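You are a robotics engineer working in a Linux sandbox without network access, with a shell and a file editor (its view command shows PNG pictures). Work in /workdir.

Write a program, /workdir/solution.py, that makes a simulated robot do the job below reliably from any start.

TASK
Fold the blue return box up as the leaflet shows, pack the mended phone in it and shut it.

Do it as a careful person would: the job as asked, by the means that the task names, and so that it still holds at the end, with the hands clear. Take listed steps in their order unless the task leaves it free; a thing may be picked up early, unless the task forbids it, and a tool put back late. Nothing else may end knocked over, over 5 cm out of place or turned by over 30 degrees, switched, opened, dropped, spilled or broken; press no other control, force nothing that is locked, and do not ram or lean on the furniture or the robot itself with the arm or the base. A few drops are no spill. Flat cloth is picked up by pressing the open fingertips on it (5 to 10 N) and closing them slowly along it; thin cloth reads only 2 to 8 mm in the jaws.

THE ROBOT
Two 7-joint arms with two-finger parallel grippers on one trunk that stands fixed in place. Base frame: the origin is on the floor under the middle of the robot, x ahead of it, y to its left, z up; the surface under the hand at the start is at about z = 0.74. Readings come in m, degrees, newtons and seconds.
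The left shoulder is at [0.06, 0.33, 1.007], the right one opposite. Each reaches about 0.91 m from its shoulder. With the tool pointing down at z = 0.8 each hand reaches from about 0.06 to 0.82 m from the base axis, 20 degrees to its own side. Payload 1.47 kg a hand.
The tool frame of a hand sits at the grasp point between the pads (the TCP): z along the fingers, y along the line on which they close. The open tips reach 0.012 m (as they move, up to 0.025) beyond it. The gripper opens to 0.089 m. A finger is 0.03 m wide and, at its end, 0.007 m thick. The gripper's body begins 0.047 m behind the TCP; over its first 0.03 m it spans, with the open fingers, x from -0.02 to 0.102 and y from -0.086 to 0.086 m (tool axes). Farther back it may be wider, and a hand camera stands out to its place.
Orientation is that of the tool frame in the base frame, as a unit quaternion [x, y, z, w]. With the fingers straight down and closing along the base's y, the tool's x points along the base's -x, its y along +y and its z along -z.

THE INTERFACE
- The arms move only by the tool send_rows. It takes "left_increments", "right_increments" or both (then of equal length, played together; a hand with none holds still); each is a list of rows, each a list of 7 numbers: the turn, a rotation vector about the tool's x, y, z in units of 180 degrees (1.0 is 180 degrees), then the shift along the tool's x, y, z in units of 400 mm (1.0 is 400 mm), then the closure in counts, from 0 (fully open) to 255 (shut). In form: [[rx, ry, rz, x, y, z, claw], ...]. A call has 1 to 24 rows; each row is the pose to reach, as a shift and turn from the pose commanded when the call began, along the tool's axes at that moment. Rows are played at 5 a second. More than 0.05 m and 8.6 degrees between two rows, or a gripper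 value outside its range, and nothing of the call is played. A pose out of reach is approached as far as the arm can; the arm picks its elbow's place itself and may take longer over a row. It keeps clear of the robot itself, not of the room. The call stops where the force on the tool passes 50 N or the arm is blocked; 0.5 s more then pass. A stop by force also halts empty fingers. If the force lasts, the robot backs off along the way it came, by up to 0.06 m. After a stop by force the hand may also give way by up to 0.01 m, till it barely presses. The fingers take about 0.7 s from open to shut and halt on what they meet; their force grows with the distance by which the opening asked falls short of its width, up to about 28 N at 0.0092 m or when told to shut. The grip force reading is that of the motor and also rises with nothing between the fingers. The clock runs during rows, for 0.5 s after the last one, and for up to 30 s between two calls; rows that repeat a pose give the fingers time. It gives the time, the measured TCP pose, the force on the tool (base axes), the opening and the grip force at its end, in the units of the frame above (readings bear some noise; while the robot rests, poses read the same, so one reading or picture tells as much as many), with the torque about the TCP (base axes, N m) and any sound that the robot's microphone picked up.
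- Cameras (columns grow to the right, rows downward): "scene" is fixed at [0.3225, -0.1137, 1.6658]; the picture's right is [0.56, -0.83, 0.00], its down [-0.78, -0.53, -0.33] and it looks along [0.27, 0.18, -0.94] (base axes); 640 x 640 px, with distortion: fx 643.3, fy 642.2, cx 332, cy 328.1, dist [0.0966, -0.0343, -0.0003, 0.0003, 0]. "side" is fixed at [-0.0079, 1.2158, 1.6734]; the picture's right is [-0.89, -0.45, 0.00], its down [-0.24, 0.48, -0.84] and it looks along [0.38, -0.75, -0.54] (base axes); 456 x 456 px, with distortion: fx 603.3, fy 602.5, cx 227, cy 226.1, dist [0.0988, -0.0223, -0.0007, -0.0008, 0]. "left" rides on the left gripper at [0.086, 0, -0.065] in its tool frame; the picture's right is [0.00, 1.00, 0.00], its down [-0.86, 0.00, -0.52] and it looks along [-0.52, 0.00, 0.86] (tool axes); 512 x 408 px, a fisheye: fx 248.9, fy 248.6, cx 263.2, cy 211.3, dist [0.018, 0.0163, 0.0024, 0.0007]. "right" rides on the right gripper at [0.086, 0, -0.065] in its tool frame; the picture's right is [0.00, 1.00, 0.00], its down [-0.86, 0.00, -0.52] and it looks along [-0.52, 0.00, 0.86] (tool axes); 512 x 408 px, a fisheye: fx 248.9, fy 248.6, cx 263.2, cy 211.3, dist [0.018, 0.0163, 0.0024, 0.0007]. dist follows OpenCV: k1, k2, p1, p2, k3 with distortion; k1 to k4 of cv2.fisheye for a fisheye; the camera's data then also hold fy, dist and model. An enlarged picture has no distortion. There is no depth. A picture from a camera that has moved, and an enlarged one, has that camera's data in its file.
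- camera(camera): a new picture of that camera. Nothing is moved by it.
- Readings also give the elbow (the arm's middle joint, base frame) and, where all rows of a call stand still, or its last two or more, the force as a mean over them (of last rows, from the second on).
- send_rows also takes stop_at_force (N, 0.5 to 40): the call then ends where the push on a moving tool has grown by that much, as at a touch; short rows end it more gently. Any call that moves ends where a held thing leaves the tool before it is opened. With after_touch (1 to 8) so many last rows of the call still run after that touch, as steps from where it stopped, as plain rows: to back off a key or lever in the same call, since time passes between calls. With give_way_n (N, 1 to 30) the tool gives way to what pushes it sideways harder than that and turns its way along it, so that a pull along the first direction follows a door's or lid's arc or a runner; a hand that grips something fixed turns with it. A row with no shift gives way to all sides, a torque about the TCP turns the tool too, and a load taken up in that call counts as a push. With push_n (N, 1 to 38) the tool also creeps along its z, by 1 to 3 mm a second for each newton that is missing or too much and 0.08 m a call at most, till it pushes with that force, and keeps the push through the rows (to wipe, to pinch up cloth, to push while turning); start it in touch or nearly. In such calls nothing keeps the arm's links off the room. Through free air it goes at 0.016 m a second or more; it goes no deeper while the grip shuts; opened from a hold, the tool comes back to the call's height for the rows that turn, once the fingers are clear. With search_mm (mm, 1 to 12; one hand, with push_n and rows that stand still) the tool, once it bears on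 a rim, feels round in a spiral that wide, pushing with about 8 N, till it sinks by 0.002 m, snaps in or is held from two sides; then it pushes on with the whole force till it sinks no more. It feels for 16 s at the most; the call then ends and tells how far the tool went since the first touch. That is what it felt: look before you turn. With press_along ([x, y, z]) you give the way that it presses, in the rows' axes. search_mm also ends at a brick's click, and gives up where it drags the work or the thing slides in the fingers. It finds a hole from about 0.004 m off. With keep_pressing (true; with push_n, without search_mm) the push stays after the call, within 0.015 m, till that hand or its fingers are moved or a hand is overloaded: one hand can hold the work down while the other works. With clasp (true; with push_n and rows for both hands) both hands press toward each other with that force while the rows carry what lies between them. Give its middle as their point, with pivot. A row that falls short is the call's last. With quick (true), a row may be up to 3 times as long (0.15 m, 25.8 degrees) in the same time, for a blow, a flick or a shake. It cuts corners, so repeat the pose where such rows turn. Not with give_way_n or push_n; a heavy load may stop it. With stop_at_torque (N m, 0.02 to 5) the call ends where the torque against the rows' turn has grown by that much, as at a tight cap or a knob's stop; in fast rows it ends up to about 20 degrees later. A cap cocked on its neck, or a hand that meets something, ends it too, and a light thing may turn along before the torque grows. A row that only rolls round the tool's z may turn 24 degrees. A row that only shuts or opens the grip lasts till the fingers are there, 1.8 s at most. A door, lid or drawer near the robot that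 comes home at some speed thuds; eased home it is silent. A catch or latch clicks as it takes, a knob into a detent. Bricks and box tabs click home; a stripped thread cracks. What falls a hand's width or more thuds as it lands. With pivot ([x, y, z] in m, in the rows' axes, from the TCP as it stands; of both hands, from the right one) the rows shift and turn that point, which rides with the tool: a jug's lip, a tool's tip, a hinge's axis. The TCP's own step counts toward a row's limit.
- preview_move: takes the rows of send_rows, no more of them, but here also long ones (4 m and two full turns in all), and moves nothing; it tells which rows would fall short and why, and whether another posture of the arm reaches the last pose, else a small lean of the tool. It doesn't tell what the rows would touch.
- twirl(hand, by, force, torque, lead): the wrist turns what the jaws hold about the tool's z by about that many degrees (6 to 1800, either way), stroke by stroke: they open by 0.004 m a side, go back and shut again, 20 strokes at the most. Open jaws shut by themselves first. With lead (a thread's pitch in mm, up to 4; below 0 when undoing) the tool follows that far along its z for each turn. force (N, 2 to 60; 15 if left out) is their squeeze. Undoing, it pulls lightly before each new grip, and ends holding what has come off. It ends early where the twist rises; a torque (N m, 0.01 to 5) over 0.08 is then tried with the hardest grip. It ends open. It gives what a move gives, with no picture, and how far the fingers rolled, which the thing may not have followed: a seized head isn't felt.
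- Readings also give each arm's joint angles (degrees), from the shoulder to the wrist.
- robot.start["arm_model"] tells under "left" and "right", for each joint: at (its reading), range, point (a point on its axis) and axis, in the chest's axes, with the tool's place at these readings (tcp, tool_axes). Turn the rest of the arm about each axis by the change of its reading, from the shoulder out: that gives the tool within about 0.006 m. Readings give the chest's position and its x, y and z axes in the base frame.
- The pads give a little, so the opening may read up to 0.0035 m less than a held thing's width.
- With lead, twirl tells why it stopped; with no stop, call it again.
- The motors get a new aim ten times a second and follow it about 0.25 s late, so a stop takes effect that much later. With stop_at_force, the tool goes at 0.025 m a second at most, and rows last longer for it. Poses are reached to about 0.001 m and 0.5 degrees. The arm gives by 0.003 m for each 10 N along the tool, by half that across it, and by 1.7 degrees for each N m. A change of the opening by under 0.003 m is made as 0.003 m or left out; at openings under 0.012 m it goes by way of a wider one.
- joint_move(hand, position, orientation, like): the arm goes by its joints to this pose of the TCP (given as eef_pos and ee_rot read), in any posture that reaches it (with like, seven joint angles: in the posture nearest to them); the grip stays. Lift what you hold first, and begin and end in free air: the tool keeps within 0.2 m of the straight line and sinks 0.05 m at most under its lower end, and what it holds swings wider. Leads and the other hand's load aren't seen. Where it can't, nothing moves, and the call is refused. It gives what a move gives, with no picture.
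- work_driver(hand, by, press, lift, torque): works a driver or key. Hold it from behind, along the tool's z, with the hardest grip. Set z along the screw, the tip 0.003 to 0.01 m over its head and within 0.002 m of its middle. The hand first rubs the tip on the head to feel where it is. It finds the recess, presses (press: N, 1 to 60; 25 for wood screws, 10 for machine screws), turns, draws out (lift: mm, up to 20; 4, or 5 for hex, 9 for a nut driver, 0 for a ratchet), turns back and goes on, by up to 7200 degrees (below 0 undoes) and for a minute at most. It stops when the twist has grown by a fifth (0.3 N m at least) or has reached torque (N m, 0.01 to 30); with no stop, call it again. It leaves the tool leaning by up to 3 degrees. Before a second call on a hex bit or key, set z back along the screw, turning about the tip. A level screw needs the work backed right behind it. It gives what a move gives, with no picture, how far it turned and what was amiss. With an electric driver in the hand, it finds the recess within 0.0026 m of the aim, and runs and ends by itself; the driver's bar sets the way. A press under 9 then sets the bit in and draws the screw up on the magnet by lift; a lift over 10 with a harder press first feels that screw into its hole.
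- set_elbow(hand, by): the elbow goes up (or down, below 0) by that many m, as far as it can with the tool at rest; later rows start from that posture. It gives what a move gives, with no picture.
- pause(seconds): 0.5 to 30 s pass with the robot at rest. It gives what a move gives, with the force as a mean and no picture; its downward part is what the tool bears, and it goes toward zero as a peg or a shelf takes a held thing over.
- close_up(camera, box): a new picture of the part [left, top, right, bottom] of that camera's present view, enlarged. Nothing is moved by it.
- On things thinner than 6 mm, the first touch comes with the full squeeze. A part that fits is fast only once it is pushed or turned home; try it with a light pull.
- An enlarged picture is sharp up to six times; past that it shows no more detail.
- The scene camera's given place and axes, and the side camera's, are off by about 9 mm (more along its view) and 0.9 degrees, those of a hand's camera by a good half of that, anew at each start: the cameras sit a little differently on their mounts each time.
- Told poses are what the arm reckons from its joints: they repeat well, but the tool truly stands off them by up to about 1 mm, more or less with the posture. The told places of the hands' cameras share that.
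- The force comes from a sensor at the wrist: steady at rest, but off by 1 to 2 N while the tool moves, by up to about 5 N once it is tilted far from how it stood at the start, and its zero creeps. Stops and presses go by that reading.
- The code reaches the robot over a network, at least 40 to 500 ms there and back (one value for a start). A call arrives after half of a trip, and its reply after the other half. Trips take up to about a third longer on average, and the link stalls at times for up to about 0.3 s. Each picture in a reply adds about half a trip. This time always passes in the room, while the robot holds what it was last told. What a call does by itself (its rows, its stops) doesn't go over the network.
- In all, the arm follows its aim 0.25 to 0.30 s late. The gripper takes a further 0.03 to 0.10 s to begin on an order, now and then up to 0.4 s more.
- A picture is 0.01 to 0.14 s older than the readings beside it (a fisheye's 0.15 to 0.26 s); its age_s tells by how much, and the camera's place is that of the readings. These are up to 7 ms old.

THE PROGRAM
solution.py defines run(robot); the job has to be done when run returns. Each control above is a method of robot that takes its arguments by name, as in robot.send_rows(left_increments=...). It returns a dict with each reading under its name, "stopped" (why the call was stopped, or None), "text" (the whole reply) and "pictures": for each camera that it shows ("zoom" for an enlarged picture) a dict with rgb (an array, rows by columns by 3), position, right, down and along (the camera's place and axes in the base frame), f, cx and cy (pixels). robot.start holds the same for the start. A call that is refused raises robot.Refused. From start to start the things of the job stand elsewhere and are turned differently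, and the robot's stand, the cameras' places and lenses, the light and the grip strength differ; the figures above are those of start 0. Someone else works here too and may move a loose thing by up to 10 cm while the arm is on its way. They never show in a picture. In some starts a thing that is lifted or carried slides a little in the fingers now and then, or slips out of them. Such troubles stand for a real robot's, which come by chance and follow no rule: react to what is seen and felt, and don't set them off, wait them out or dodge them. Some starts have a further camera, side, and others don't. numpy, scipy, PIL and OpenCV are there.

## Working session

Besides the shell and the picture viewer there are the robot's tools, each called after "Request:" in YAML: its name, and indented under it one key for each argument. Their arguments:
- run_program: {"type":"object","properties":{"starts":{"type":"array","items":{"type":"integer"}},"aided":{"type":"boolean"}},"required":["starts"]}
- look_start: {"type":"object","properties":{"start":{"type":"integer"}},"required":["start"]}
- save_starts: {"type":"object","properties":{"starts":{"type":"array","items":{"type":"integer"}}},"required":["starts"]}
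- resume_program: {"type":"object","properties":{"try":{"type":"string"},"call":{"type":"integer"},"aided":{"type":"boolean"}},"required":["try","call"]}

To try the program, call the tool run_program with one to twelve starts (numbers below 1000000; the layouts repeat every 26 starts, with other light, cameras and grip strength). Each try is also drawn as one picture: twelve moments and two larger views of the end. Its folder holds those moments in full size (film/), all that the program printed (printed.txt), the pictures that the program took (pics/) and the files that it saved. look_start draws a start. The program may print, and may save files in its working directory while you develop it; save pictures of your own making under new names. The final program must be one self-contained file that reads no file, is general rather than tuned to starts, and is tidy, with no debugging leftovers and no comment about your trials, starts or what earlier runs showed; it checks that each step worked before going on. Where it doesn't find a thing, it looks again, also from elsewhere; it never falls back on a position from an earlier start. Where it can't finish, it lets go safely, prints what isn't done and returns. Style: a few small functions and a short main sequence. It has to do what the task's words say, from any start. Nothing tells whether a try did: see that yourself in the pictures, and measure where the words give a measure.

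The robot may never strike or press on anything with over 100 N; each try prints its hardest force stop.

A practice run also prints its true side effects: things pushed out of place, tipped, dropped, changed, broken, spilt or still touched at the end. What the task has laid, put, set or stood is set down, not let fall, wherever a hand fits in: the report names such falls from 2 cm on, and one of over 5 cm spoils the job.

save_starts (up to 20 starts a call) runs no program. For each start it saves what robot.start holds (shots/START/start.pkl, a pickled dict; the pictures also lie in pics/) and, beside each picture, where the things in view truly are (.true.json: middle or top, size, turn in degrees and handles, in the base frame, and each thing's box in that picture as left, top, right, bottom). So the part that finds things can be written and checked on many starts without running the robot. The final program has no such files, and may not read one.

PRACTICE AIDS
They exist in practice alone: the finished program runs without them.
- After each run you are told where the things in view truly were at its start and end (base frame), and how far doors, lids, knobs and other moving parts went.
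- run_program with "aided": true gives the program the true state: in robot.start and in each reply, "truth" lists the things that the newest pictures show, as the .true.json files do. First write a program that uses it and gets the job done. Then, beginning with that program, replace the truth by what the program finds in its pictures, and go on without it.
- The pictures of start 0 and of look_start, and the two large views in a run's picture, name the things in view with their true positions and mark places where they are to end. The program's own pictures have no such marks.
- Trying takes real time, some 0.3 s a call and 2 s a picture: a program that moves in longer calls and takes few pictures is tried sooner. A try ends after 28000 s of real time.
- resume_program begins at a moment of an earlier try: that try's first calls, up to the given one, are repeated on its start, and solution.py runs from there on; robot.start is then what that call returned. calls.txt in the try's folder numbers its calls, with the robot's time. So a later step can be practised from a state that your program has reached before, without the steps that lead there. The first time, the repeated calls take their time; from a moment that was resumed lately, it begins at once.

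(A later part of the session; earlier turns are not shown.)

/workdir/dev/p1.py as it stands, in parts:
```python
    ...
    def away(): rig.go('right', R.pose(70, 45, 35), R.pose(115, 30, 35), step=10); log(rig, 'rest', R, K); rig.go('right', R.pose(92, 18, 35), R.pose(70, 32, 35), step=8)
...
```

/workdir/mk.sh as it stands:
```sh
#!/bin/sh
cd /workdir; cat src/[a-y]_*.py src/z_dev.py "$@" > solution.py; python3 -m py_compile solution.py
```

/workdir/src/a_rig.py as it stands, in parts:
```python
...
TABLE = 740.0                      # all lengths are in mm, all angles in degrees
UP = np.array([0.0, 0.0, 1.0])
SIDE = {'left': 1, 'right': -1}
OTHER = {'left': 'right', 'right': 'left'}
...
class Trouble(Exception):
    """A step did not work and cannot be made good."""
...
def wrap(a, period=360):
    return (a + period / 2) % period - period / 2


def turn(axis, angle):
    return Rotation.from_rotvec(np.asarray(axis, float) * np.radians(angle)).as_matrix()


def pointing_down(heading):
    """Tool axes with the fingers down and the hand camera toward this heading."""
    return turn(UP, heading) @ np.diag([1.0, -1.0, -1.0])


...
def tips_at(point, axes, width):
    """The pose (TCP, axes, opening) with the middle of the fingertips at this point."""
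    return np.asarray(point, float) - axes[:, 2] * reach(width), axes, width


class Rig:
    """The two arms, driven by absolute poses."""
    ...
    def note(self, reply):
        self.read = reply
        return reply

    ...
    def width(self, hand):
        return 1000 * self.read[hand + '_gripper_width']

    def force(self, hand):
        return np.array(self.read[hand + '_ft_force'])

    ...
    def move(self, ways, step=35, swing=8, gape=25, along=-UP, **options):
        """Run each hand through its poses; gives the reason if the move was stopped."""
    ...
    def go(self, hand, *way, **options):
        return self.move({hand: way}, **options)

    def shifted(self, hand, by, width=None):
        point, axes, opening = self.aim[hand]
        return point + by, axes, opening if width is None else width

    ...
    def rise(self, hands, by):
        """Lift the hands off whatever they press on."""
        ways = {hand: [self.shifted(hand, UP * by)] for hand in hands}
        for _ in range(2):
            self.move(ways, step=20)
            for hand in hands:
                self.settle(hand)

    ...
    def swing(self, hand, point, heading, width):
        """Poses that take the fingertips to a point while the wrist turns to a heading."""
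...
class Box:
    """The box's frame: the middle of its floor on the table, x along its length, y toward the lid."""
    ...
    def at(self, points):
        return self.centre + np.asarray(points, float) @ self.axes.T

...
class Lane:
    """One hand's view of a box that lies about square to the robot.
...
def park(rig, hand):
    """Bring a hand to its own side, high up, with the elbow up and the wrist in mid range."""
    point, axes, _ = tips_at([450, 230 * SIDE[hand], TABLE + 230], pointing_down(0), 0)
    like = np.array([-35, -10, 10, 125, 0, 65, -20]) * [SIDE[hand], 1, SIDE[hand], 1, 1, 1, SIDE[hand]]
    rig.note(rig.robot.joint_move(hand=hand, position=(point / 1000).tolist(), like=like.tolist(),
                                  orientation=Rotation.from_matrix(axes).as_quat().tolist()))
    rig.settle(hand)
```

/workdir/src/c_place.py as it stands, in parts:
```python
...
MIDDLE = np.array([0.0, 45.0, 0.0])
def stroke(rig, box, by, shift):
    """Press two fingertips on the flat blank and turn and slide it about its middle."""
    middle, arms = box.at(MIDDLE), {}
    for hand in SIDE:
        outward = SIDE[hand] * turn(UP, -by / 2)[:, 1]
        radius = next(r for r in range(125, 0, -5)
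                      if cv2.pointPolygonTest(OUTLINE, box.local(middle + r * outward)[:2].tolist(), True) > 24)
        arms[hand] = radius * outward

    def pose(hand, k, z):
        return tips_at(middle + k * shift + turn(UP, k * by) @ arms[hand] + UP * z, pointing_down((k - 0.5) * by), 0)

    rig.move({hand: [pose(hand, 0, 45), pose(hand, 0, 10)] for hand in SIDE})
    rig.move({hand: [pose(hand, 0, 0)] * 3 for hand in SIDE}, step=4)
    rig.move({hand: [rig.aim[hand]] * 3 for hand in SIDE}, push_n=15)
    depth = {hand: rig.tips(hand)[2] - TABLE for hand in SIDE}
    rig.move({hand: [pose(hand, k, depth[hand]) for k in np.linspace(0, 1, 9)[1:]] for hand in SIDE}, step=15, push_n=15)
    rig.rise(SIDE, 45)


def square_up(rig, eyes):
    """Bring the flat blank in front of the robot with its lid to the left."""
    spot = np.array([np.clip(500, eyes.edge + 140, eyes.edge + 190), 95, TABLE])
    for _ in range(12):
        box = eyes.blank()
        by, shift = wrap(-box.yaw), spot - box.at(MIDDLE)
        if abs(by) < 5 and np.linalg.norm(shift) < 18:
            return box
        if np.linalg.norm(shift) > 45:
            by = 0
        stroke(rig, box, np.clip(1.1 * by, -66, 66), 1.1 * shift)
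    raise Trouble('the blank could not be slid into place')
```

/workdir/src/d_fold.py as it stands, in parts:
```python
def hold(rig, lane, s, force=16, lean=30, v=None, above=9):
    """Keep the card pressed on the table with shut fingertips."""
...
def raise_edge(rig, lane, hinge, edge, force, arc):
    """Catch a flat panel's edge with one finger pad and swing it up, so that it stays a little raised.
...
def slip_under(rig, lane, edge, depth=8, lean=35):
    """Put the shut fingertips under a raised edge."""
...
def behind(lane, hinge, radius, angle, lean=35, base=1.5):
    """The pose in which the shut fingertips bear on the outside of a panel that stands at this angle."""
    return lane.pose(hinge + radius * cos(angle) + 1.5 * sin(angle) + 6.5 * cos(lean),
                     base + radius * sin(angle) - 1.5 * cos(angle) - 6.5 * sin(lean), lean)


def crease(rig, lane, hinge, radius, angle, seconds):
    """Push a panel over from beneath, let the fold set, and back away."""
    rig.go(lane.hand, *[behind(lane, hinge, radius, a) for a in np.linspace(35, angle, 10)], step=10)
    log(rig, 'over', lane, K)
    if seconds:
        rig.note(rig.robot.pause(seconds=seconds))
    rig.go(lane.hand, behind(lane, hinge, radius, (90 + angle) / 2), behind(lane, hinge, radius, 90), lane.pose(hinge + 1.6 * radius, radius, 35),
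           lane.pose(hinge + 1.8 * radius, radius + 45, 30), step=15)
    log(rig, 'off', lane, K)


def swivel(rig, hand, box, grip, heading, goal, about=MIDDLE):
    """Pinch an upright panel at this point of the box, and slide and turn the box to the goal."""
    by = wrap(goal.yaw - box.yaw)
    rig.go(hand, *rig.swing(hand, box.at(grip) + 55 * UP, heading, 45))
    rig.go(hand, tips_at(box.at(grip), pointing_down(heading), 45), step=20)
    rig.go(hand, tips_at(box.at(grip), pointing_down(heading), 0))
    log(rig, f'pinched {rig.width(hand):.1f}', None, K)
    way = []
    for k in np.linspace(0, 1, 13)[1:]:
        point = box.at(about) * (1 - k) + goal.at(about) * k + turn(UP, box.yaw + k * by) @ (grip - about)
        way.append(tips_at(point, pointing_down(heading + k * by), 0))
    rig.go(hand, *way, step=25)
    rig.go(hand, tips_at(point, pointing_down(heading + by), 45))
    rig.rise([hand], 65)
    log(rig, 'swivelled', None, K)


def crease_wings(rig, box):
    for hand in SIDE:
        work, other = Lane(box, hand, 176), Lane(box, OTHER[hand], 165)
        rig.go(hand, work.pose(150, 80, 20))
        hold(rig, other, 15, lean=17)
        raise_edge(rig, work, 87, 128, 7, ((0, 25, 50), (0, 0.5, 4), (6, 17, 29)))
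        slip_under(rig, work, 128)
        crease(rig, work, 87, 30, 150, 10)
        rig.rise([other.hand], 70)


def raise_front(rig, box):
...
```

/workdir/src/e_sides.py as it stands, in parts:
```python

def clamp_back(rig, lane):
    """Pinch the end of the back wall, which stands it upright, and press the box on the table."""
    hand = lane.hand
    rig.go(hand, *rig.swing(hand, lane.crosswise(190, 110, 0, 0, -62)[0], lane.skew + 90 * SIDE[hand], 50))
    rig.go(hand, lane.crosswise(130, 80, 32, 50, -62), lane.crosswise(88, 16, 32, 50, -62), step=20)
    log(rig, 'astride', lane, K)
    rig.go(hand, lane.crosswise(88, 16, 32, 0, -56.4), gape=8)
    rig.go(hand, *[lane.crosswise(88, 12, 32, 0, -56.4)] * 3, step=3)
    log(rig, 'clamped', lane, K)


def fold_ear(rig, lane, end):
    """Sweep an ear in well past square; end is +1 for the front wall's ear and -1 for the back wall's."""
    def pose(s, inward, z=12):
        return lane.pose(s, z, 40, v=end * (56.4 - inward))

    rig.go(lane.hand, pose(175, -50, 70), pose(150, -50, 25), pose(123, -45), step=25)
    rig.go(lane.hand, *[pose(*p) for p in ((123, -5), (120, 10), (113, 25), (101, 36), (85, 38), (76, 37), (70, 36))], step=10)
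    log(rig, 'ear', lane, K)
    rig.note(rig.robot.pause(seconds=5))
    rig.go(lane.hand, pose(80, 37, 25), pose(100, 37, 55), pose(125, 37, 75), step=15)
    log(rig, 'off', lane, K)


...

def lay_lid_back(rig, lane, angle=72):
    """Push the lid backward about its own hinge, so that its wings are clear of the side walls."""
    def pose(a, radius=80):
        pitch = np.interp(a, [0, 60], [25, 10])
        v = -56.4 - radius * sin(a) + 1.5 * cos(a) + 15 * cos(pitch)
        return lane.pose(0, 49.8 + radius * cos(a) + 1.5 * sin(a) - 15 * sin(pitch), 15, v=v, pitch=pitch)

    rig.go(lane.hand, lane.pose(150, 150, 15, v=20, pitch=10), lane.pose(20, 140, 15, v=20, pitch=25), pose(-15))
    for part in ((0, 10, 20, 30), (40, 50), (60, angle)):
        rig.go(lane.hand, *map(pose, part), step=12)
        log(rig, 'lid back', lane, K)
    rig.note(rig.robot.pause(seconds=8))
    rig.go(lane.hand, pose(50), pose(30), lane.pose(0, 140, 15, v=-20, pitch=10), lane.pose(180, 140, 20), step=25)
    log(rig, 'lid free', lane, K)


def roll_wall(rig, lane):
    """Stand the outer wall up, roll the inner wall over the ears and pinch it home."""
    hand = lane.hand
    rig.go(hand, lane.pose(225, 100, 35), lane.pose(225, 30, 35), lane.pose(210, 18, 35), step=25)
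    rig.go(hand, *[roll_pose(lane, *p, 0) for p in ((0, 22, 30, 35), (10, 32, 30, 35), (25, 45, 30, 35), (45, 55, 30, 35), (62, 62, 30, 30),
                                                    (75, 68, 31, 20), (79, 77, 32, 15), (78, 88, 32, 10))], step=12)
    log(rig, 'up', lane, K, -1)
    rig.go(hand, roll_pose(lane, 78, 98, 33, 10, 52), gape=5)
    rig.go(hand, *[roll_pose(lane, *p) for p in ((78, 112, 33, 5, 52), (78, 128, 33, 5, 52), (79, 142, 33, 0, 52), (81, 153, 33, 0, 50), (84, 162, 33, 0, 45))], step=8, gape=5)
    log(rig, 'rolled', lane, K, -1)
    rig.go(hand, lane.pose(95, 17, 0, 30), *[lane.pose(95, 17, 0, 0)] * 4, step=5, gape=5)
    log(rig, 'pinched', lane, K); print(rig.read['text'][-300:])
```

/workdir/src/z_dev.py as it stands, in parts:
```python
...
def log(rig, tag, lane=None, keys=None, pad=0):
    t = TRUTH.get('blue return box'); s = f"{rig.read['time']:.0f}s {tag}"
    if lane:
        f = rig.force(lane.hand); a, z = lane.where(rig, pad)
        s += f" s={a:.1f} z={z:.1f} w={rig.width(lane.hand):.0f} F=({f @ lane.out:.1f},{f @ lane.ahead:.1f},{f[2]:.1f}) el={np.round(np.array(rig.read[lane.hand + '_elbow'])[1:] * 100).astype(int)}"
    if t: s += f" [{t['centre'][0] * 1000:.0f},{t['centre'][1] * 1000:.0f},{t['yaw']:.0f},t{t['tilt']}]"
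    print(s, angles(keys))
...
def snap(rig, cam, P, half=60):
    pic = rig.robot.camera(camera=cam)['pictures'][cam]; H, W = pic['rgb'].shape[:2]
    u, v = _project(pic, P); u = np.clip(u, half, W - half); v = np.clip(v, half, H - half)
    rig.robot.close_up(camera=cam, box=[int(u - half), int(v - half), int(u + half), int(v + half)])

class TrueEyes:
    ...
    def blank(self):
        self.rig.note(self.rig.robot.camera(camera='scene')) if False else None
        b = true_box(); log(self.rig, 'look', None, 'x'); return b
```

View /workdir/dev/v.png

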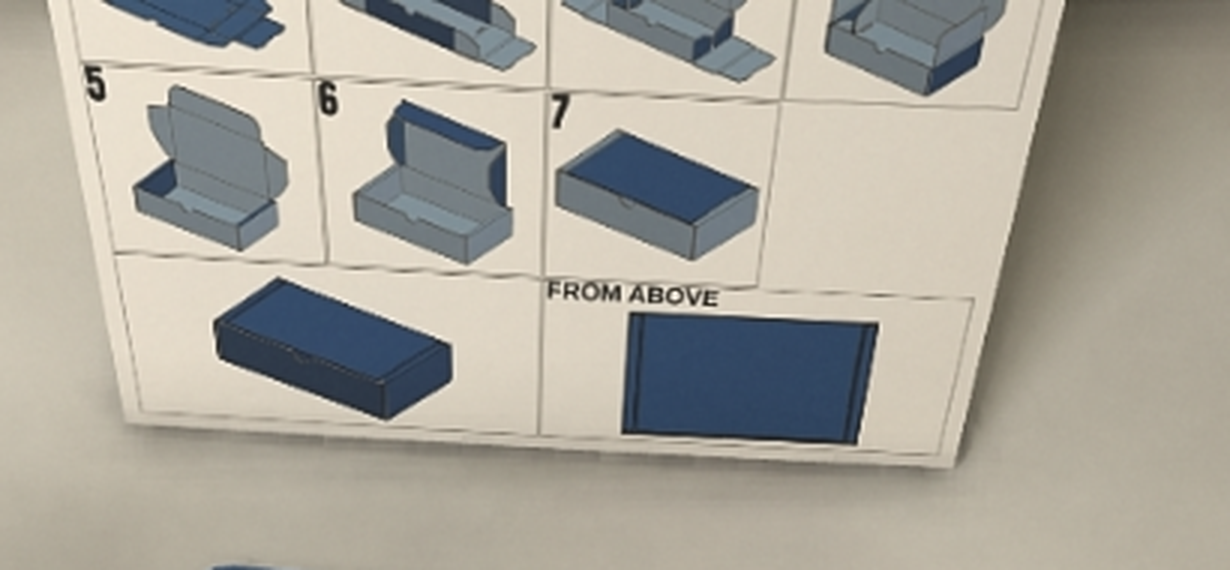

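```bash
cd /workdir; cp -r src src_v1; python3 - <<'EOF'
s=open('src/c_place.py').read()
i=s.index("    rig.move({hand: [pose(hand, 0, 45)")
s=s[:i]+'''    rig.move({hand: [pose(hand, 0, 45), pose(hand, 0, 10)] for hand in SIDE})
    rig.move({hand: [pose(hand, 0, -3)] * 3 for hand in SIDE}, step=4)
    log(rig, f'stroke {by:.0f} {shift} F={rig.force("left")[2]:.1f} {rig.force("right")[2]:.1f}', None, 'x')
    rig.move({hand: [pose(hand, k, -3) for k in np.linspace(0, 1, 9)[1:]] + [pose(hand, 1, -3), pose(hand, 1, 45)] for hand in SIDE}, step=15)


def square_up(rig, eyes):
    """Bring the flat blank in front of the robot with its lid to the left."""
    spot = np.array([np.clip(500, eyes.edge + 140, eyes.edge + 190), 70, TABLE])
    for _ in range(14):
        box = eyes.blank()
        by, shift = wrap(-box.yaw), spot - box.at(MIDDLE)
        if abs(by) < 5 and np.linalg.norm(shift) < 18:
            return box
        if np.linalg.norm(shift) > 45:
            by = 0
        stroke(rig, box, np.clip(1.25 * by, -66, 66), 1.15 * shift)
    raise Trouble('the blank could not be slid into place')
'''
open('src/c_place.py','w').write(s)
s=open('src/d_fold.py').read()
i=s.index('def crease(rig'); j=s.index('def swivel'); k=s.index('def crease_wings')
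s=s[:i]+'''def crease(rig, lane, begin, angle, lean, radius=36):
    """Push a long wall over to this angle, let the fold set, and back away."""
    hand, goal = lane.hand, behind(lane, 56.4, radius, angle, lean)
    rig.go(hand, *[behind(lane, 56.4, radius, a, lean) for a in np.linspace(begin, angle, 10)], goal, step=10)
    for _ in range(4):
        log(rig, 'over', lane, K); log(rig, '  holder', Lane(lane.box, OTHER[hand]), 'x')
        lag = goal[0] - rig.pose(hand)[0]
        if np.linalg.norm(lag) < 1.2:
            break
        rig.go(hand, *[rig.shifted(hand, lag)] * 2, step=4)
    rig.note(rig.robot.pause(seconds=12))
    log(rig, 'held', lane, K)
    rig.go(hand, *[behind(lane, 56.4, radius, a, lean) for a in (angle, 125, 105, 90)], lane.pose(112, 35, lean), step=12)
    log(rig, 'off', lane, K)


'''+s[j:k]+'''def raise_front(rig, eyes):
    box = eyes.blank()
    left, right = Lane(box, 'left', -32), Lane(box, 'right', -32)
    rig.go('right', *rig.swing('right', box.at((-32, -125, 80)), left.skew, 0))
    hold(rig, left, 82, 18, 15)
    raise_edge(rig, right, -56.4, 104.5, 6, ((0, 25, 44), (0, 0.5, 3), (6, 17, 26)))
    slip_under(rig, right, 104.5, 10)
    rig.rise(['left'], 45)
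    hold(rig, left, -8, 18, 35, above=25)
    right = Lane(eyes.blank(), 'right', -32)
    crease(rig, right, 35, 143, 35)
    rig.go('right', right.pose(120, 90, 30))
    rig.rise(['left'], 75)


def raise_back(rig, eyes):
    box = eyes.blank()
    left, right = Lane(box, 'left', -15), Lane(box, 'right', -15)
    rig.go('left', left.pose(120, 130, 30), left.pose(290, 120, 35))
    log(rig, 'free', left, K)
    rig.go('right', right.pose(15, 100, 15))
    hold(rig, right, 16, 17, 15, above=25)
    left = Lane(eyes.blank(), 'left', -15)
    slip_under(rig, left, 260, 14, 45)
    log(rig, 'under', left, K)
    for part in ((8, 15, 22, 30), (40, 50, 60), (70, 80, 88)):
        rig.go('left', *[behind(left, 56.4, np.interp(a, [60, 88], [186, 165]), a, np.interp(a, [20, 88], [50, 50])) for a in part], step=25)
        log(rig, 'lid up', left, K)
    left = Lane(eyes.blank(), 'left', -15)
    rig.go('left', behind(left, 56.4, 38, 88, 48), step=12)
    log(rig, 'down', left, K)
    crease(rig, left, 90, 143, 48)
    rig.go('left', left.pose(230, 45, 48), left.pose(270, 120, 20), step=25)
    rig.rise(['right'], 90)
    log(rig, 'done', left, K)
'''
open('src/d_fold.py','w').write(s)
EOF
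cat > dev/x1.py <<'EOF'
def run(robot):
    global K
    rig = Rig(robot); K = 'fw bw l tf lfe lbe'; eyes = TrueEyes(rig)
    for h in SIDE: park(rig, h)
    square_up(rig, eyes)
    raise_front(rig, eyes)
    raise_back(rig, eyes)
EOF
./mk.sh dev/x1.py
```

```text
(no output)
```

Request:
run_program:
  starts: [6]
  aided: true

```text
start 6: the program ran to its end; ended at 151 s after 65 calls; force stops 1, the hardest at 50 N; side effects: none; picture: runs/049_start6/film.png
truly, at the start (base frame, m): blue return box middle [0.458, 0.104, 0.741], turned -96.0 degrees; mended phone middle [0.56, -0.242, 0.748], turned 41.0 degrees; blue return box inside top [0.462, 0.104, 0.743], turned -96.0 degrees; blue return box left inner wall middle [0.475, 0.28, 0.741], turned to 0.0 degrees (shut 90.0, open 0.0); blue return box left wall top middle [0.473, 0.253, 0.741], turned to 0.0 degrees (shut 90.0, open 0.0); blue return box left outer wall middle [0.47, 0.226, 0.741], turned to 0.0 degrees (shut 90.0, open 0.0); blue return box left back ear middle [0.548, 0.215, 0.741], turned to 0.0 degrees (shut 90.0, open 0.0); blue return box right inner wall middle [0.44, -0.072, 0.741], turned to 0.0 degrees (shut 90.0, open 0.0); blue return box left front ear middle [0.391, 0.231, 0.741], turned to -0.0 degrees (shut 90.0, open 0.0); blue return box left lid wing middle [0.629, 0.192, 0.741], turned to 0.0 degrees (shut 90.0, open 0.0); blue return box right wall top middle [0.443, -0.045, 0.741], turned to 0.0 degrees (shut 90.0, open 0.0); blue return box right outer wall middle [0.445, -0.018, 0.741], turned to 0.0 degrees (shut 90.0, open 0.0); blue return box back wall middle [0.538, 0.096, 0.741], turned to -0.0 degrees (shut 90.0, open 0.0);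 blue return box right front ear middle [0.367, -0.007, 0.741], turned to -0.0 degrees (shut 90.0, open 0.0); blue return box right back ear middle [0.525, -0.022, 0.741], turned to 0.0 degrees (shut 90.0, open 0.0); blue return box front wall middle [0.378, 0.112, 0.741], turned to 0.0 degrees (shut 90.0, open 0.0)
truly, at the end (base frame, m): blue return box middle [0.497, 0.03, 0.741], turned -2.0 degrees; mended phone middle [0.56, -0.242, 0.748], turned 41.0 degrees; blue return box inside top [0.497, 0.034, 0.743], turned -2.0 degrees; blue return box front wall middle [0.494, -0.029, 0.765], turned to 83.4 degrees (shut 90.0, open 0.0); blue return box lid middle [0.5, 0.126, 0.833], turned to -29.3 degrees (shut 90.0, open 0.0); blue return box back wall middle [0.499, 0.09, 0.765], turned to 82.2 degrees (shut 90.0, open 0.0); blue return box tuck flap middle [0.502, 0.172, 0.893], turned to -0.2 degrees (shut 90.0, open 0.0); blue return box left front ear middle [0.375, -0.025, 0.764], turned to -0.9 degrees (shut 90.0, open 0.0); blue return box left lid wing middle [0.396, 0.131, 0.834], turned to 0.4 degrees (shut 90.0, open 0.0); blue return box left outer wall middle [0.374, 0.035, 0.742], turned to 0.1 degrees (shut 90.0, open 0.0); blue return box left back ear middle [0.38, 0.099, 0.763], turned to -11.4 degrees (shut 90.0, open 0.0); blue return box right front ear middle [0.614, -0.033, 0.764], turned to -0.9 degrees (shut 90.0, open 0.0); blue return box right lid wing middle [0.604, 0.123, 0.834], turned to 0.4 degrees (shut 90.0, open 0.0); blue return box left wall top middle [0.347, 0.036, 0.742], turned to -0.0 degrees (shut 90.0, open 0.0); blue return box right outer wall middle [0.619, 0.026, 0.742], turned to 0.0 degrees (shut 90.0, open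 0.0); blue return box right back ear middle [0.618, 0.09, 0.763], turned to -11.4 degrees (shut 90.0, open 0.0)
truly, parts that move: blue return box left inner wall turns from 90 (shut) to 0 (open) degrees: 0 at the start, 0 to 0 on the way, -0 at the end; blue return box left wall top turns from 90 (shut) to 0 (open) degrees: 0 at the start, 0 to 0 on the way, -0 at the end; blue return box left outer wall turns from 90 (shut) to 0 (open) degrees: 0 at the start, 0 to 1.6 on the way, 0.1 at the end; blue return box left back ear turns from 90 (shut) to 0 (open) degrees: 0 at the start, -25.6 to 0.5 on the way, -11.4 at the end; blue return box right inner wall turns from 90 (shut) to 0 (open) degrees: 0 at the start, 0 to 0 on the way, -0 at the end; blue return box left front ear turns from 90 (shut) to 0 (open) degrees: -0 at the start, -11.5 to 0.5 on the way, -0.9 at the end; blue return box left lid wing turns from 90 (shut) to 0 (open) degrees: 0 at the start, 0 to 0.4 on the way, 0.4 at the end; blue return box right wall top turns from 90 (shut) to 0 (open) degrees: 0 at the start, 0 to 0.7 on the way, 0.5 at the end
.7,1.3,18.5) el=[ 34 124] [498,31,-2,t0] 
80s over s=33.1 z=21.4 w=0 F=(2.4,-0.9,10.8) el=[-29 126] [498,31,-2,t0] fw=140 bw=13 l=0 tf=0 lfe=-11 lbe=0
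80s   holder s=-8.2 z=3.9 w=0 F=(0.7,1.1,18.7) el=[ 34 124] [498,31,-2,t0] 
94s held s=34.0 z=20.7 w=0 F=(2.4,-0.3,10.5) el=[-29 126] [498,31,-2,t0] fw=140 bw=13 l=0 tf=0 lfe=-12 lbe=0
96s off s=112.2 z=35.7 w=0 F=(0.3,-0.1,0.2) el=[-31 128] [498,31,-2,t0] fw=83 bw=13 l=0 tf=0 lfe=-1 lbe=0
100s look [496,32,-2,t1] 
102s free s=289.5 z=119.2 w=0 F=(0.3,-0.2,-0.2) el=[ 37 129] [496,32,-2,t0] fw=83 bw=13 l=0 tf=0 lfe=-1 lbe=0
110s hold s=15.9 z=2.9 w=0 F=(2.6,-3.5,19.8) el=[-25 124] [497,32,-2,t0] fw=84 bw=13 l=-0 tf=0 lfe=-1 lbe=0
110s look [497,32,-2,t0] 
113s rest s=277.8 z=5.5 w=0 F=(0.9,0.4,0.4) el=[ 44 124] [497,32,-2,t0] fw=84 bw=13 l=-0 tf=0 lfe=-1 lbe=0
114s under s=245.1 z=5.6 w=0 F=(0.5,0.1,0.6) el=[ 43 124] [497,32,-2,t0] fw=84 bw=13 l=-0 tf=0 lfe=-1 lbe=0
116s lid up s=222.3 z=88.0 w=0 F=(1.3,0.3,-0.1) el=[ 40 127] [497,32,-2,t0] fw=84 bw=28 l=6 tf=1 lfe=-1 lbe=0
118s lid up s=155.0 z=156.3 w=0 F=(1.9,-0.4,0.0) el=[ 36 129] [497,32,-2,t0] fw=84 bw=52 l=11 tf=2 lfe=-1 lbe=0
120s lid up s=67.6 z=160.6 w=0 F=(2.2,-0.2,0.4) el=[ 34 129] [497,32,-2,t0] fw=84 bw=81 l=9 tf=2 lfe=-1 lbe=0
120s look [497,32,-2,t0] 
123s down s=64.8 z=34.7 w=0 F=(4.5,-0.9,4.5) el=[ 38 125] [497,32,-2,t0] fw=84 bw=84 l=1 tf=1 lfe=-1 lbe=0
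126s over s=40.3 z=25.8 w=0 F=(15.9,-7.1,22.0) el=[ 38 124] [497,31,-2,t0] fw=84 bw=124 l=-19 tf=-0 lfe=-1 lbe=0
126s   holder s=16.5 z=2.8 w=0 F=(2.2,-1.0,18.6) el=[-25 124] [497,31,-2,t0] 
128s over s=34.9 z=21.7 w=0 F=(17.8,-4.8,24.9) el=[ 38 124] [497,31,-2,t0] fw=83 bw=138 l=-46 tf=-0 lfe=-1 lbe=-5
128s   holder s=16.7 z=3.0 w=0 F=(2.7,-1.1,18.8) el=[-25 124] [497,31,-2,t0] 
129s over s=33.6 z=20.3 w=0 F=(18.8,-3.3,26.8) el=[ 38 124] [498,31,-2,t0] fw=83 bw=141 l=-52 tf=-0 lfe=-1 lbe=-13
129s   holder s=16.8 z=3.0 w=0 F=(3.0,-1.3,19.1) el=[-25 124] [498,31,-2,t0] 
130s over s=33.2 z=19.9 w=0 F=(17.9,-0.1,27.2) el=[ 38 124] [498,31,-2,t0] fw=83 bw=142 l=-54 tf=-0 lfe=-1 lbe=-17
130s   holder s=16.8 z=3.0 w=0 F=(3.0,-1.3,19.0) el=[-25 124] [498,31,-2,t0] 
143s held s=31.8 z=19.2 w=0 F=(14.7,4.1,23.8) el=[ 38 124] [497,30,-2,t0] fw=83 bw=145 l=-58 tf=-0 lfe=-1 lbe=-26
146s off s=111.8 z=34.2 w=0 F=(0.6,0.3,0.4) el=[ 39 125] [497,30,-2,t0] fw=84 bw=82 l=-29 tf=-0 lfe=-1 lbe=-11
151s done s=269.7 z=119.6 w=0 F=(0.4,-0.0,0.0) el=[ 34 130] [497,30,-2,t0] fw=83 bw=82 l=-29 tf=-0 lfe=-1 lbe=-11
```

```bash
cd /workdir; head -36 runs/049_start6/printed.txt | cut -c1-150; cat runs/049_start6/calls.txt | awk '{printf "%s:%s ", $1,$2}'; cat dev/film.py
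```

```text
8s look [458,104,-96,t0] 
13s stroke 66 [ -3.2 -33.7   0. ] F=11.7 12.1 [458,105,-96,t0] 
18s look [465,37,-48,t0] 
22s stroke 60 [1.8 3.3 0. ] F=10.9 11.4 [465,37,-48,t0] 
  STOP stopped in row 15 (right hand): the force on the tool passed its limit at 50 N (the readings are fro
26s look [481,24,-21,t0] 
29s stroke 26 [3.3 4.6 0. ] F=12.0 11.8 [481,24,-21,t0] 
32s look [497,23,-7,t0] 
36s stroke 9 [-2.9  2.7  0. ] F=12.7 11.6 [498,23,-7,t0] 
39s look [501,26,-2,t0] 
39s look [501,26,-2,t0] 
45s hold s=83.1 z=2.6 w=0 F=(0.1,-1.5,20.8) el=[ 32 127] [501,26,-2,t0] fw=0 bw=-0 l=0 tf=0 lfe=0 lbe=0
49s table -1.0 s=112.4 z=0.7 w=45 F=(1.0,-2.5,5.3) el=[-27 126] [501,26,-2,t0] fw=0 bw=-0 l=0 tf=0 lfe=0 lbe=0
50s table 0.2 s=112.5 z=0.8 w=45 F=(0.6,-0.2,2.7) el=[-27 126] [501,26,-2,t0] fw=0 bw=-0 l=0 tf=0 lfe=0 lbe=0
52s edge 101.5 s=105.2 z=0.8 w=46 F=(5.1,-0.1,3.1) el=[-26 126] [501,26,-2,t0] fw=-0 bw=-0 l=0 tf=0 lfe=0 lbe=0
54s edge 100.3 s=105.3 z=0.8 w=46 F=(6.3,-0.9,4.0) el=[-26 126] [501,26,-2,t0] fw=-0 bw=-0 l=0 tf=0 lfe=0 lbe=0
58s lifted s=59.7 z=112.2 w=46 F=(9.2,-2.8,5.8) el=[-30 129] [502,41,-2,t42] fw=5 bw=41 l=1 tf=0 lfe=0 lbe=0
64s rest s=122.8 z=6.2 w=0 F=(0.2,0.2,-0.2) el=[-31 127] [501,27,-2,t10] fw=1 bw=10 l=1 tf=0 lfe=0 lbe=0
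74s hold s=-7.7 z=7.4 w=0 F=(-1.4,1.6,14.4) el=[ 34 124] [499,29,-2,t3] fw=27 bw=13 l=0 tf=0 lfe=0 lbe=0
74s look [499,29,-2,t3] 
77s over s=34.2 z=24.5 w=0 F=(4.7,-2.5,4.5) el=[-29 126] [498,31,-2,t0] fw=135 bw=13 l=0 tf=0 lfe=-1 lbe=0
77s   holder s=-8.2 z=3.9 w=0 F=(0.7,1.1,18.7) el=[ 34 124] [498,31,-2,t0] 
78s over s=32.9 z=23.4 w=0 F=(4.4,-3.2,8.1) el=[-29 126] [498,31,-2,t0] fw=138 bw=13 l=0 tf=0 lfe=-6 lbe=0
78s   holder s=-8.2 z=3.9 w=0 F=(0.9,1.5,18.7) el=[ 34 124] [498,31,-2,t0] 
79s over s=32.3 z=22.6 w=0 F=(3.1,-2.2,10.4) el=[-29 126] [498,31,-2,t0] fw=139 bw=13 l=0 tf=0 lfe=-9 lbe=0
79s   holder s=-8.2 z=3.9 w=0 F=(0.7,1.3,18.5) el=[ 34 124] [498,31,-2,t0] 
80s over s=33.1 z=21.4 w=0 F=(2.4,-0.9,10.8) el=[-29 126] [498,31,-2,t0] fw=140 bw=13 l=0 tf=0 lfe=-11 lbe=0
80s   holder s=-8.2 z=3.9 w=0 F=(0.7,1.1,18.7) el=[ 34 124] [498,31,-2,t0] 
94s held s=34.0 z=20.7 w=0 F=(2.4,-0.3,10.5) el=[-29 126] [498,31,-2,t0] fw=140 bw=13 l=0 tf=0 lfe=-12 lbe=0
96s off s=112.2 z=35.7 w=0 F=(0.3,-0.1,0.2) el=[-31 128] [498,31,-2,t0] fw=83 bw=13 l=0 tf=0 lfe=-1 lbe=0
100s look [496,32,-2,t1] 
102s free s=289.5 z=119.2 w=0 F=(0.3,-0.2,-0.2) el=[ 37 129] [496,32,-2,t0] fw=83 bw=13 l=0 tf=0 lfe=-1 lbe=0
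110s hold s=15.9 z=2.9 w=0 F=(2.6,-3.5,19.8) el=[-25 124] [497,32,-2,t0] fw=84 bw=13 l=-0 tf=0 lfe=-1 lbe=0
110s look [497,32,-2,t0] 
113s rest s=277.8 z=5.5 w=0 F=(0.9,0.4,0.4) el=[ 44 124] [497,32,-2,t0] fw=84 bw=13 l=-0 tf=0 lfe=-1 lbe=0
114s under s=245.1 z=5.6 w=0 F=(0.5,0.1,0.6) el=[ 43 124] [497,32,-2,t0] fw=84 bw=13 l=-0 tf=0 lfe=-1 lbe=0
1:3.8 2:8.0 3:10.8 4:12.7 5:17.6 6:20.2 7:22.1 8:25.5 9:27.4 10:29.3 11:32.5 12:34.2 13:36.1 14:39.4 15:40.6 16:42.3 17:44.8 18:46.4 19:47.5 20:49.2 21:50.4 22:52.3 23:53.6 24:58.5 25:60.7 26:62.6 27:63.6 28:65.1 29:66.4 30:67.2 31:68.9 32:71.2 33:73.6 34:76.7 35:77.8 36:78.8 37:79.9 38:81.0 39:93.6 40:96.2 41:97.3 42:98.8 43:99.6 44:102.3 45:103.8 46:105.0 47:107.3 48:109.8 49:111.6 50:112.7 51:114.3 52:116.0 53:117.9 54:120.4 55:123.2 56:126.1 57:127.6 58:128.6 59:129.7 60:130.8 61:143.4 62:146.2 63:148.7 64:150.4 65:151.2 import sys,glob,cv2,numpy as np
d=sorted(glob.glob(f'/workdir/runs/{sys.argv[1]}*'))[-1]
F=sorted(glob.glob(d+'/film/*.png')); idx=eval(sys.argv[2]) if len(sys.argv)>2 else range(len(F))
I=[]
for k in idx:
    i=cv2.imread(F[k]); i=i[:,120:520] if i.shape[1]==640 and i.shape[0]==400 else cv2.resize(i,(400,400)); i=i.copy(); cv2.putText(i,F[k].split('/')[-1][:-4],(4,16),0,0.5,(0,0,255),1); I.append(i)
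c=min(4,len(I))
while len(I)%c: I.append(np.zeros_like(I[0]))
cv2.imwrite('/workdir/dev/v.png',np.vstack([np.hstack(I[i:i+c]) for i in range(0,len(I),c)]))
```

```bash
cd /workdir; python3 - <<'EOF'
s=open('src/d_fold.py').read()
j=s.index('def swivel'); k=s.index('def raise_front')
s=s[:j]+'''def pinch_wall(rig, hand, box, grip, heading):
    """Take an upright wall from above at this point of the box."""
    rig.go(hand, *rig.swing(hand, box.at(grip) + 60 * UP, heading, 45))
    rig.go(hand, tips_at(box.at(grip), pointing_down(heading), 45), step=20)
    rig.go(hand, tips_at(box.at(grip), pointing_down(heading), 0), gape=12)
    log(rig, f'pinched {rig.width(hand):.1f}', None, K)


def swivel(rig, hand, box, goal):
    """Slide and turn the box to the goal by the wall that the hand holds."""
    by, (point, axes, _) = wrap(goal.yaw - box.yaw), rig.aim[hand]
    rig.go(hand, *[(box.centre + k * (goal.centre - box.centre) + turn(UP, k * by) @ (point - box.centre), turn(UP, k * by) @ axes, 0)
                   for k in np.linspace(0, 1, 13)[1:]], step=25)
    log(rig, 'swivelled', None, K)


def let_go(rig, hand, by=75):
    rig.go(hand, rig.shifted(hand, 0, 35), gape=12)
    rig.go(hand, rig.shifted(hand, by * UP), step=25)


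'''+s[k:]
open('src/d_fold.py','w').write(s)
s=open('src/e_sides.py').read()
i=s.index('def clamp_back'); j=s.index('def fold_ear'); k=s.index('def lay_lid_back'); l=s.index('def roll_wall')
s=s[j:k]+s[l:]+'''

def fold_side(rig, eyes, hand):
    lane = Lane(eyes.blank(), hand)
    rig.go(hand, *rig.swing(hand, lane.pose(190, 130)[0], lane.skew, 0))
    fold_ear(rig, lane, 1)
    fold_ear(rig, lane, -1)
    lane = Lane(eyes.blank(), hand)
    raise_edge(rig, lane, 98.3, 201.5, 5, ((0, 14, 25, 35, 50, 60), (0, 2.5, 6, 12, 18, 20), (6, 12, 25, 35, 35, 32)))
    roll_wall(rig, Lane(eyes.blank(), hand))
    rig.go(hand, *[rig.shifted(hand, -3 * UP)] * 3)
'''
s=s.replace("; print(rig.read['text'][-300:])","")
open('src/e_sides.py','w').write(s)
EOF
cat > dev/x2.py <<'EOF'
def run(robot):
    global K
    rig = Rig(robot); K = 'fw bw l rfe rbe row rwt riw'; eyes = TrueEyes(rig)
    box = eyes.blank()
    pinch_wall(rig, 'right', box, np.array([-60, -58, 18]), box.yaw)
    swivel(rig, 'right', box, Box(500, 25, 90))
    rig.go('right', *[rig.shifted('right', -4 * UP)] * 3); log(rig, 'down', Lane(box, 'right'), K)
    fold_side(rig, eyes, 'left')
    let_go(rig, 'right', 110); K = 'fw bw l lfe lbe low lwt liw'
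    fold_side(rig, eyes, 'right')
EOF
./mk.sh dev/x2.py
```

```text
(no output)
```

Request:
resume_program:
  try: "049_start6"
  call: 65
  aided: true

```text
start 6: the program ran to its end; ended at 297 s after 54 calls; force stops 1, the hardest at 50 N; side effects: return box right side is still touched; return box right inner is still touched; return box left side is still touched; return box left inner is still touched; picture: runs/050_start6/film.png
truly, at the start (base frame, m): blue return box middle [0.458, 0.104, 0.741], turned -96.0 degrees; mended phone middle [0.56, -0.242, 0.748], turned 41.0 degrees; blue return box inside top [0.462, 0.104, 0.743], turned -96.0 degrees; blue return box left inner wall middle [0.475, 0.28, 0.741], turned to 0.0 degrees (shut 90.0, open 0.0); blue return box left wall top middle [0.473, 0.253, 0.741], turned to 0.0 degrees (shut 90.0, open 0.0); blue return box left outer wall middle [0.47, 0.226, 0.741], turned to 0.0 degrees (shut 90.0, open 0.0); blue return box left back ear middle [0.548, 0.215, 0.741], turned to 0.0 degrees (shut 90.0, open 0.0); blue return box right inner wall middle [0.44, -0.072, 0.741], turned to 0.0 degrees (shut 90.0, open 0.0); blue return box left front ear middle [0.391, 0.231, 0.741], turned to -0.0 degrees (shut 90.0, open 0.0); blue return box left lid wing middle [0.629, 0.192, 0.741], turned to 0.0 degrees (shut 90.0, open 0.0); blue return box right wall top middle [0.443, -0.045, 0.741], turned to 0.0 degrees (shut 90.0, open 0.0); blue return box right outer wall middle [0.445, -0.018, 0.741], turned to 0.0 degrees (shut 90.0, open 0.0); blue return box back wall middle [0.538, 0.096, 0.741], turned to -0.0 degrees (shut 90.0, open 0.0); blue return box right front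 ear middle [0.367, -0.007, 0.741], turned to -0.0 degrees (shut 90.0, open 0.0); blue return box right back ear middle [0.525, -0.022, 0.741], turned to 0.0 degrees (shut 90.0, open 0.0); blue return box front wall middle [0.378, 0.112, 0.741], turned to 0.0 degrees (shut 90.0, open 0.0)
truly, at the end (base frame, m): blue return box middle [0.505, 0.025, 0.741], turned 90.0 degrees; mended phone middle [0.56, -0.242, 0.748], turned 41.0 degrees; blue return box inside top [0.501, 0.025, 0.743], turned 90.0 degrees; blue return box right wall top middle [0.504, 0.12, 0.791], turned to 60.9 degrees (shut 90.0, open 0.0); blue return box left wall top middle [0.505, -0.07, 0.791], turned to 69.2 degrees (shut 90.0, open 0.0); blue return box left inner wall middle [0.505, -0.067, 0.768], turned to 110.8 degrees (shut 90.0, open 0.0); blue return box left outer wall middle [0.505, -0.073, 0.766], turned to 90.4 degrees (shut 90.0, open 0.0); blue return box right inner wall middle [0.504, 0.117, 0.769], turned to 118.6 degrees (shut 90.0, open 0.0); blue return box right outer wall middle [0.504, 0.123, 0.766], turned to 90.5 degrees (shut 90.0, open 0.0); blue return box left front ear middle [0.537, -0.07, 0.764], turned to 89.8 degrees (shut 90.0, open 0.0); blue return box right front ear middle [0.536, 0.12, 0.764], turned to 89.9 degrees (shut 90.0, open 0.0); blue return box left back ear middle [0.47, -0.07, 0.767], turned to 89.9 degrees (shut 90.0, open 0.0); blue return box right back ear middle [0.469, 0.12, 0.767], turned to 89.9 degrees (shut 90.0, open 0.0); blue return box right lid wing middle [0.41, 0.129, 0.836], turned to 0.5 degrees (shut 90.0, open 0.0); blue return box left lid wing middle [0.411, -0.08, 0.837], turned to 1.1 degrees (shut 90.0,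 open 0.0); blue return box front wall middle [0.561, 0.025, 0.765], turned to 90.0 degrees (shut 90.0, open 0.0)
truly, parts that move: blue return box left inner wall turns from 90 (shut) to 0 (open) degrees: 0 at the start, 0 to 110.9 on the way, 110.8 at the end; blue return box left wall top turns from 90 (shut) to 0 (open) degrees: 0 at the start, 0 to 74.6 on the way, 69.2 at the end; blue return box left outer wall turns from 90 (shut) to 0 (open) degrees: 0 at the start, 0 to 90.4 on the way, 90.4 at the end; blue return box left back ear turns from 90 (shut) to 0 (open) degrees: 0 at the start, -25.6 to 147.1 on the way, 89.9 at the end; blue return box right inner wall turns from 90 (shut) to 0 (open) degrees: 0 at the start, 0 to 122.2 on the way, 118.6 at the end; blue return box left front ear turns from 90 (shut) to 0 (open) degrees: -0 at the start, -11.5 to 149.3 on the way, 89.8 at the end; blue return box left lid wing turns from 90 (shut) to 0 (open) degrees: 0 at the start, 0 to 1.1 on the way, 1.1 at the end; blue return box right wall top turns from 90 (shut) to 0 (open) degrees: 0 at the start, 0 to 67.3 on the way, 60.9 at the end
[ 35 126] [503,25,90,t0] fw=90 bw=75 l=-30 rfe=83 rbe=83 row=0 rwt=0 riw=-0
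201s edge 194.2 s=198.8 z=0.9 w=47 F=(5.0,-0.5,5.1) el=[ 35 126] [503,25,90,t0] fw=90 bw=75 l=-30 rfe=83 rbe=83 row=0 rwt=0 riw=-0
202s edge 193.2 s=197.7 z=0.8 w=47 F=(5.6,-0.2,5.0) el=[ 35 126] [503,24,90,t0] fw=90 bw=75 l=-30 rfe=83 rbe=83 row=-0 rwt=0 riw=-0
207s lifted s=136.6 z=73.2 w=46 F=(2.1,0.1,0.6) el=[ 39 127] [503,23,91,t0] fw=90 bw=75 l=-30 rfe=83 rbe=83 row=25 rwt=55 riw=15
209s look [503,25,90,t0] 
216s up s=74.7 z=65.5 w=0 F=(0.3,0.1,2.8) el=[ 34 127] [503,25,90,t0] fw=90 bw=75 l=-30 rfe=89 rbe=87 row=83 rwt=61 riw=13
221s rolled s=73.5 z=31.2 w=48 F=(-6.5,-2.1,14.3) el=[ 32 126] [502,26,90,t0] fw=90 bw=76 l=-30 rfe=89 rbe=89 row=88 rwt=47 riw=97
226s pinched s=93.8 z=23.6 w=17 F=(0.2,0.0,10.9) el=[ 32 126] [503,28,90,t0] fw=90 bw=80 l=-30 rfe=90 rbe=89 row=89 rwt=49 riw=114
232s look [503,26,90,t0] 
241s ear s=70.0 z=12.0 w=0 F=(0.9,-0.8,0.2) el=[-33 123] [502,25,89,t0] fw=90 bw=82 l=-30 lfe=149 lbe=-11 low=0 lwt=-0 liw=-0
249s off s=124.9 z=74.8 w=0 F=(0.3,-0.5,0.5) el=[-34 127] [503,25,90,t0] fw=90 bw=82 l=-30 lfe=86 lbe=-11 low=0 lwt=-0 liw=-0
256s ear s=69.7 z=11.9 w=0 F=(0.4,0.5,0.3) el=[-32 125] [505,26,90,t0] fw=90 bw=82 l=-30 lfe=86 lbe=147 low=0 lwt=-0 liw=-0
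264s off s=124.7 z=75.0 w=0 F=(0.0,-0.6,0.1) el=[-33 128] [504,25,90,t0] fw=90 bw=82 l=-30 lfe=86 lbe=86 low=0 lwt=-0 liw=-0
264s look [504,25,90,t0] 
268s table -1.0 s=210.0 z=0.6 w=46 F=(0.7,-0.2,2.9) el=[-30 126] [504,25,90,t0] fw=90 bw=82 l=-30 lfe=86 lbe=86 low=0 lwt=-0 liw=-0
270s edge 199.0 s=199.9 z=0.7 w=46 F=(1.6,-0.5,2.8) el=[-30 126] [504,25,90,t0] fw=90 bw=82 l=-30 lfe=86 lbe=86 low=0 lwt=-0 liw=-0
272s edge 196.4 s=199.5 z=0.8 w=46 F=(3.8,-0.8,3.1) el=[-30 126] [504,25,90,t0] fw=90 bw=82 l=-30 lfe=86 lbe=86 low=0 lwt=-0 liw=-0
273s edge 195.3 s=199.3 z=0.8 w=46 F=(4.9,-1.1,3.6) el=[-30 126] [504,25,90,t0] fw=90 bw=82 l=-30 lfe=86 lbe=86 low=0 lwt=-0 liw=-0
278s lifted s=137.2 z=72.4 w=46 F=(2.1,-1.0,0.5) el=[-33 128] [504,26,90,t0] fw=90 bw=82 l=-30 lfe=86 lbe=86 low=25 lwt=58 liw=15
280s look [504,26,90,t0] 
286s up s=74.2 z=64.7 w=0 F=(0.2,0.0,2.3) el=[-29 127] [505,26,90,t0] fw=90 bw=82 l=-26 lfe=89 lbe=89 low=86 lwt=60 liw=12
291s rolled s=80.2 z=22.8 w=45 F=(-1.6,-0.1,2.9) el=[-27 125] [505,26,90,t0] fw=90 bw=82 l=-26 lfe=90 lbe=90 low=90 lwt=75 liw=83
296s pinched s=97.2 z=16.1 w=10 F=(2.5,-1.3,0.4) el=[-27 125] [504,25,90,t0] fw=90 bw=82 l=-26 lfe=90 lbe=90 low=90 lwt=69 liw=111
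```

```bash
cd /workdir; head -12 runs/050_start6/printed.txt | cut -c1-150; tail -1 runs/050_start6/calls.txt; cat > dev/x3.py <<'EOF'
def run(robot):
    global K
    rig = Rig(robot); K = 'fw bw l row rwt riw low lwt liw'; eyes = TrueEyes(rig)
    box = eyes.blank(); L, R = Lane(box, 'left'), Lane(box, 'right')
    rig.move({h: [rig.shifted(h, 0, 35)] for h in SIDE}, gape=12); log(rig, 'open', L, K); rig.rise(SIDE, 70); log(rig, 'free', L, K)
    snap(rig, 'side', box.at((0, 0, 30)), 50)
    rig.move({h.hand: [h.pose(95, 64)] for h in (L, R)})
    for z in (50, 47, 44, 41):
        rig.move({h.hand: [h.pose(95, z)] * 3 for h in (L, R)}, step=4); log(rig, 'pressed', L, K)
    rig.rise(SIDE, 50); log(rig, 'free', L, K)
    snap(rig, 'side', box.at((0, 0, 30)), 50)
EOF
./mk.sh dev/x3.py
```

```text
151s look [497,30,-2,t0] 
156s pinched 2.8 [496,29,-2,t0] fw=90 bw=81 l=-29 rfe=-1 rbe=-11 row=0
159s swivelled [502,25,90,t1] fw=89 bw=80 l=-30 rfe=-1 rbe=-11 row=0 rwt=0 riw=-0
160s down s=61.8 z=17.1 w=3 F=(1.1,-1.5,5.8) el=[-27 121] [503,25,90,t0] fw=90 bw=80 l=-30 rfe=-1 rbe=-11 row=0 rwt=0 riw=-0
160s look [503,25,90,t0] 
169s ear s=70.0 z=11.3 w=0 F=(1.0,-0.4,-0.1) el=[ 41 122] [503,25,90,t0] fw=90 bw=79 l=-30 rfe=143 rbe=-11 row=0 rwt=0 riw=-0
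177s off s=125.6 z=74.4 w=0 F=(0.7,0.2,0.0) el=[ 41 126] [503,25,90,t0] fw=90 bw=79 l=-30 rfe=83 rbe=-11 row=0 rwt=0 riw=-0
184s ear s=69.9 z=11.6 w=0 F=(1.1,0.4,0.5) el=[ 40 124] [503,25,90,t0] fw=90 bw=80 l=-30 rfe=83 rbe=143 row=0 rwt=0 riw=-0
191s off s=125.6 z=74.3 w=0 F=(0.3,0.2,0.3) el=[ 38 128] [503,25,90,t0] fw=90 bw=75 l=-30 rfe=83 rbe=83 row=0 rwt=0 riw=-0
191s look [503,25,90,t0] 
196s table -1.0 s=210.3 z=0.5 w=46 F=(0.1,-2.0,4.3) el=[ 36 126] [503,25,90,t0] fw=90 bw=75 l=-30 rfe=83 rbe=83 row=0 rwt=0 riw=-0
198s edge 199.0 s=200.7 z=0.7 w=46 F=(2.5,0.0,4.1) el=[ 35 126] [503,25,90,t0] fw=90 bw=75 l=-30 rfe=83 rbe=83 row=0 rwt=0 riw=-0
119 297.1 s send_rows
```

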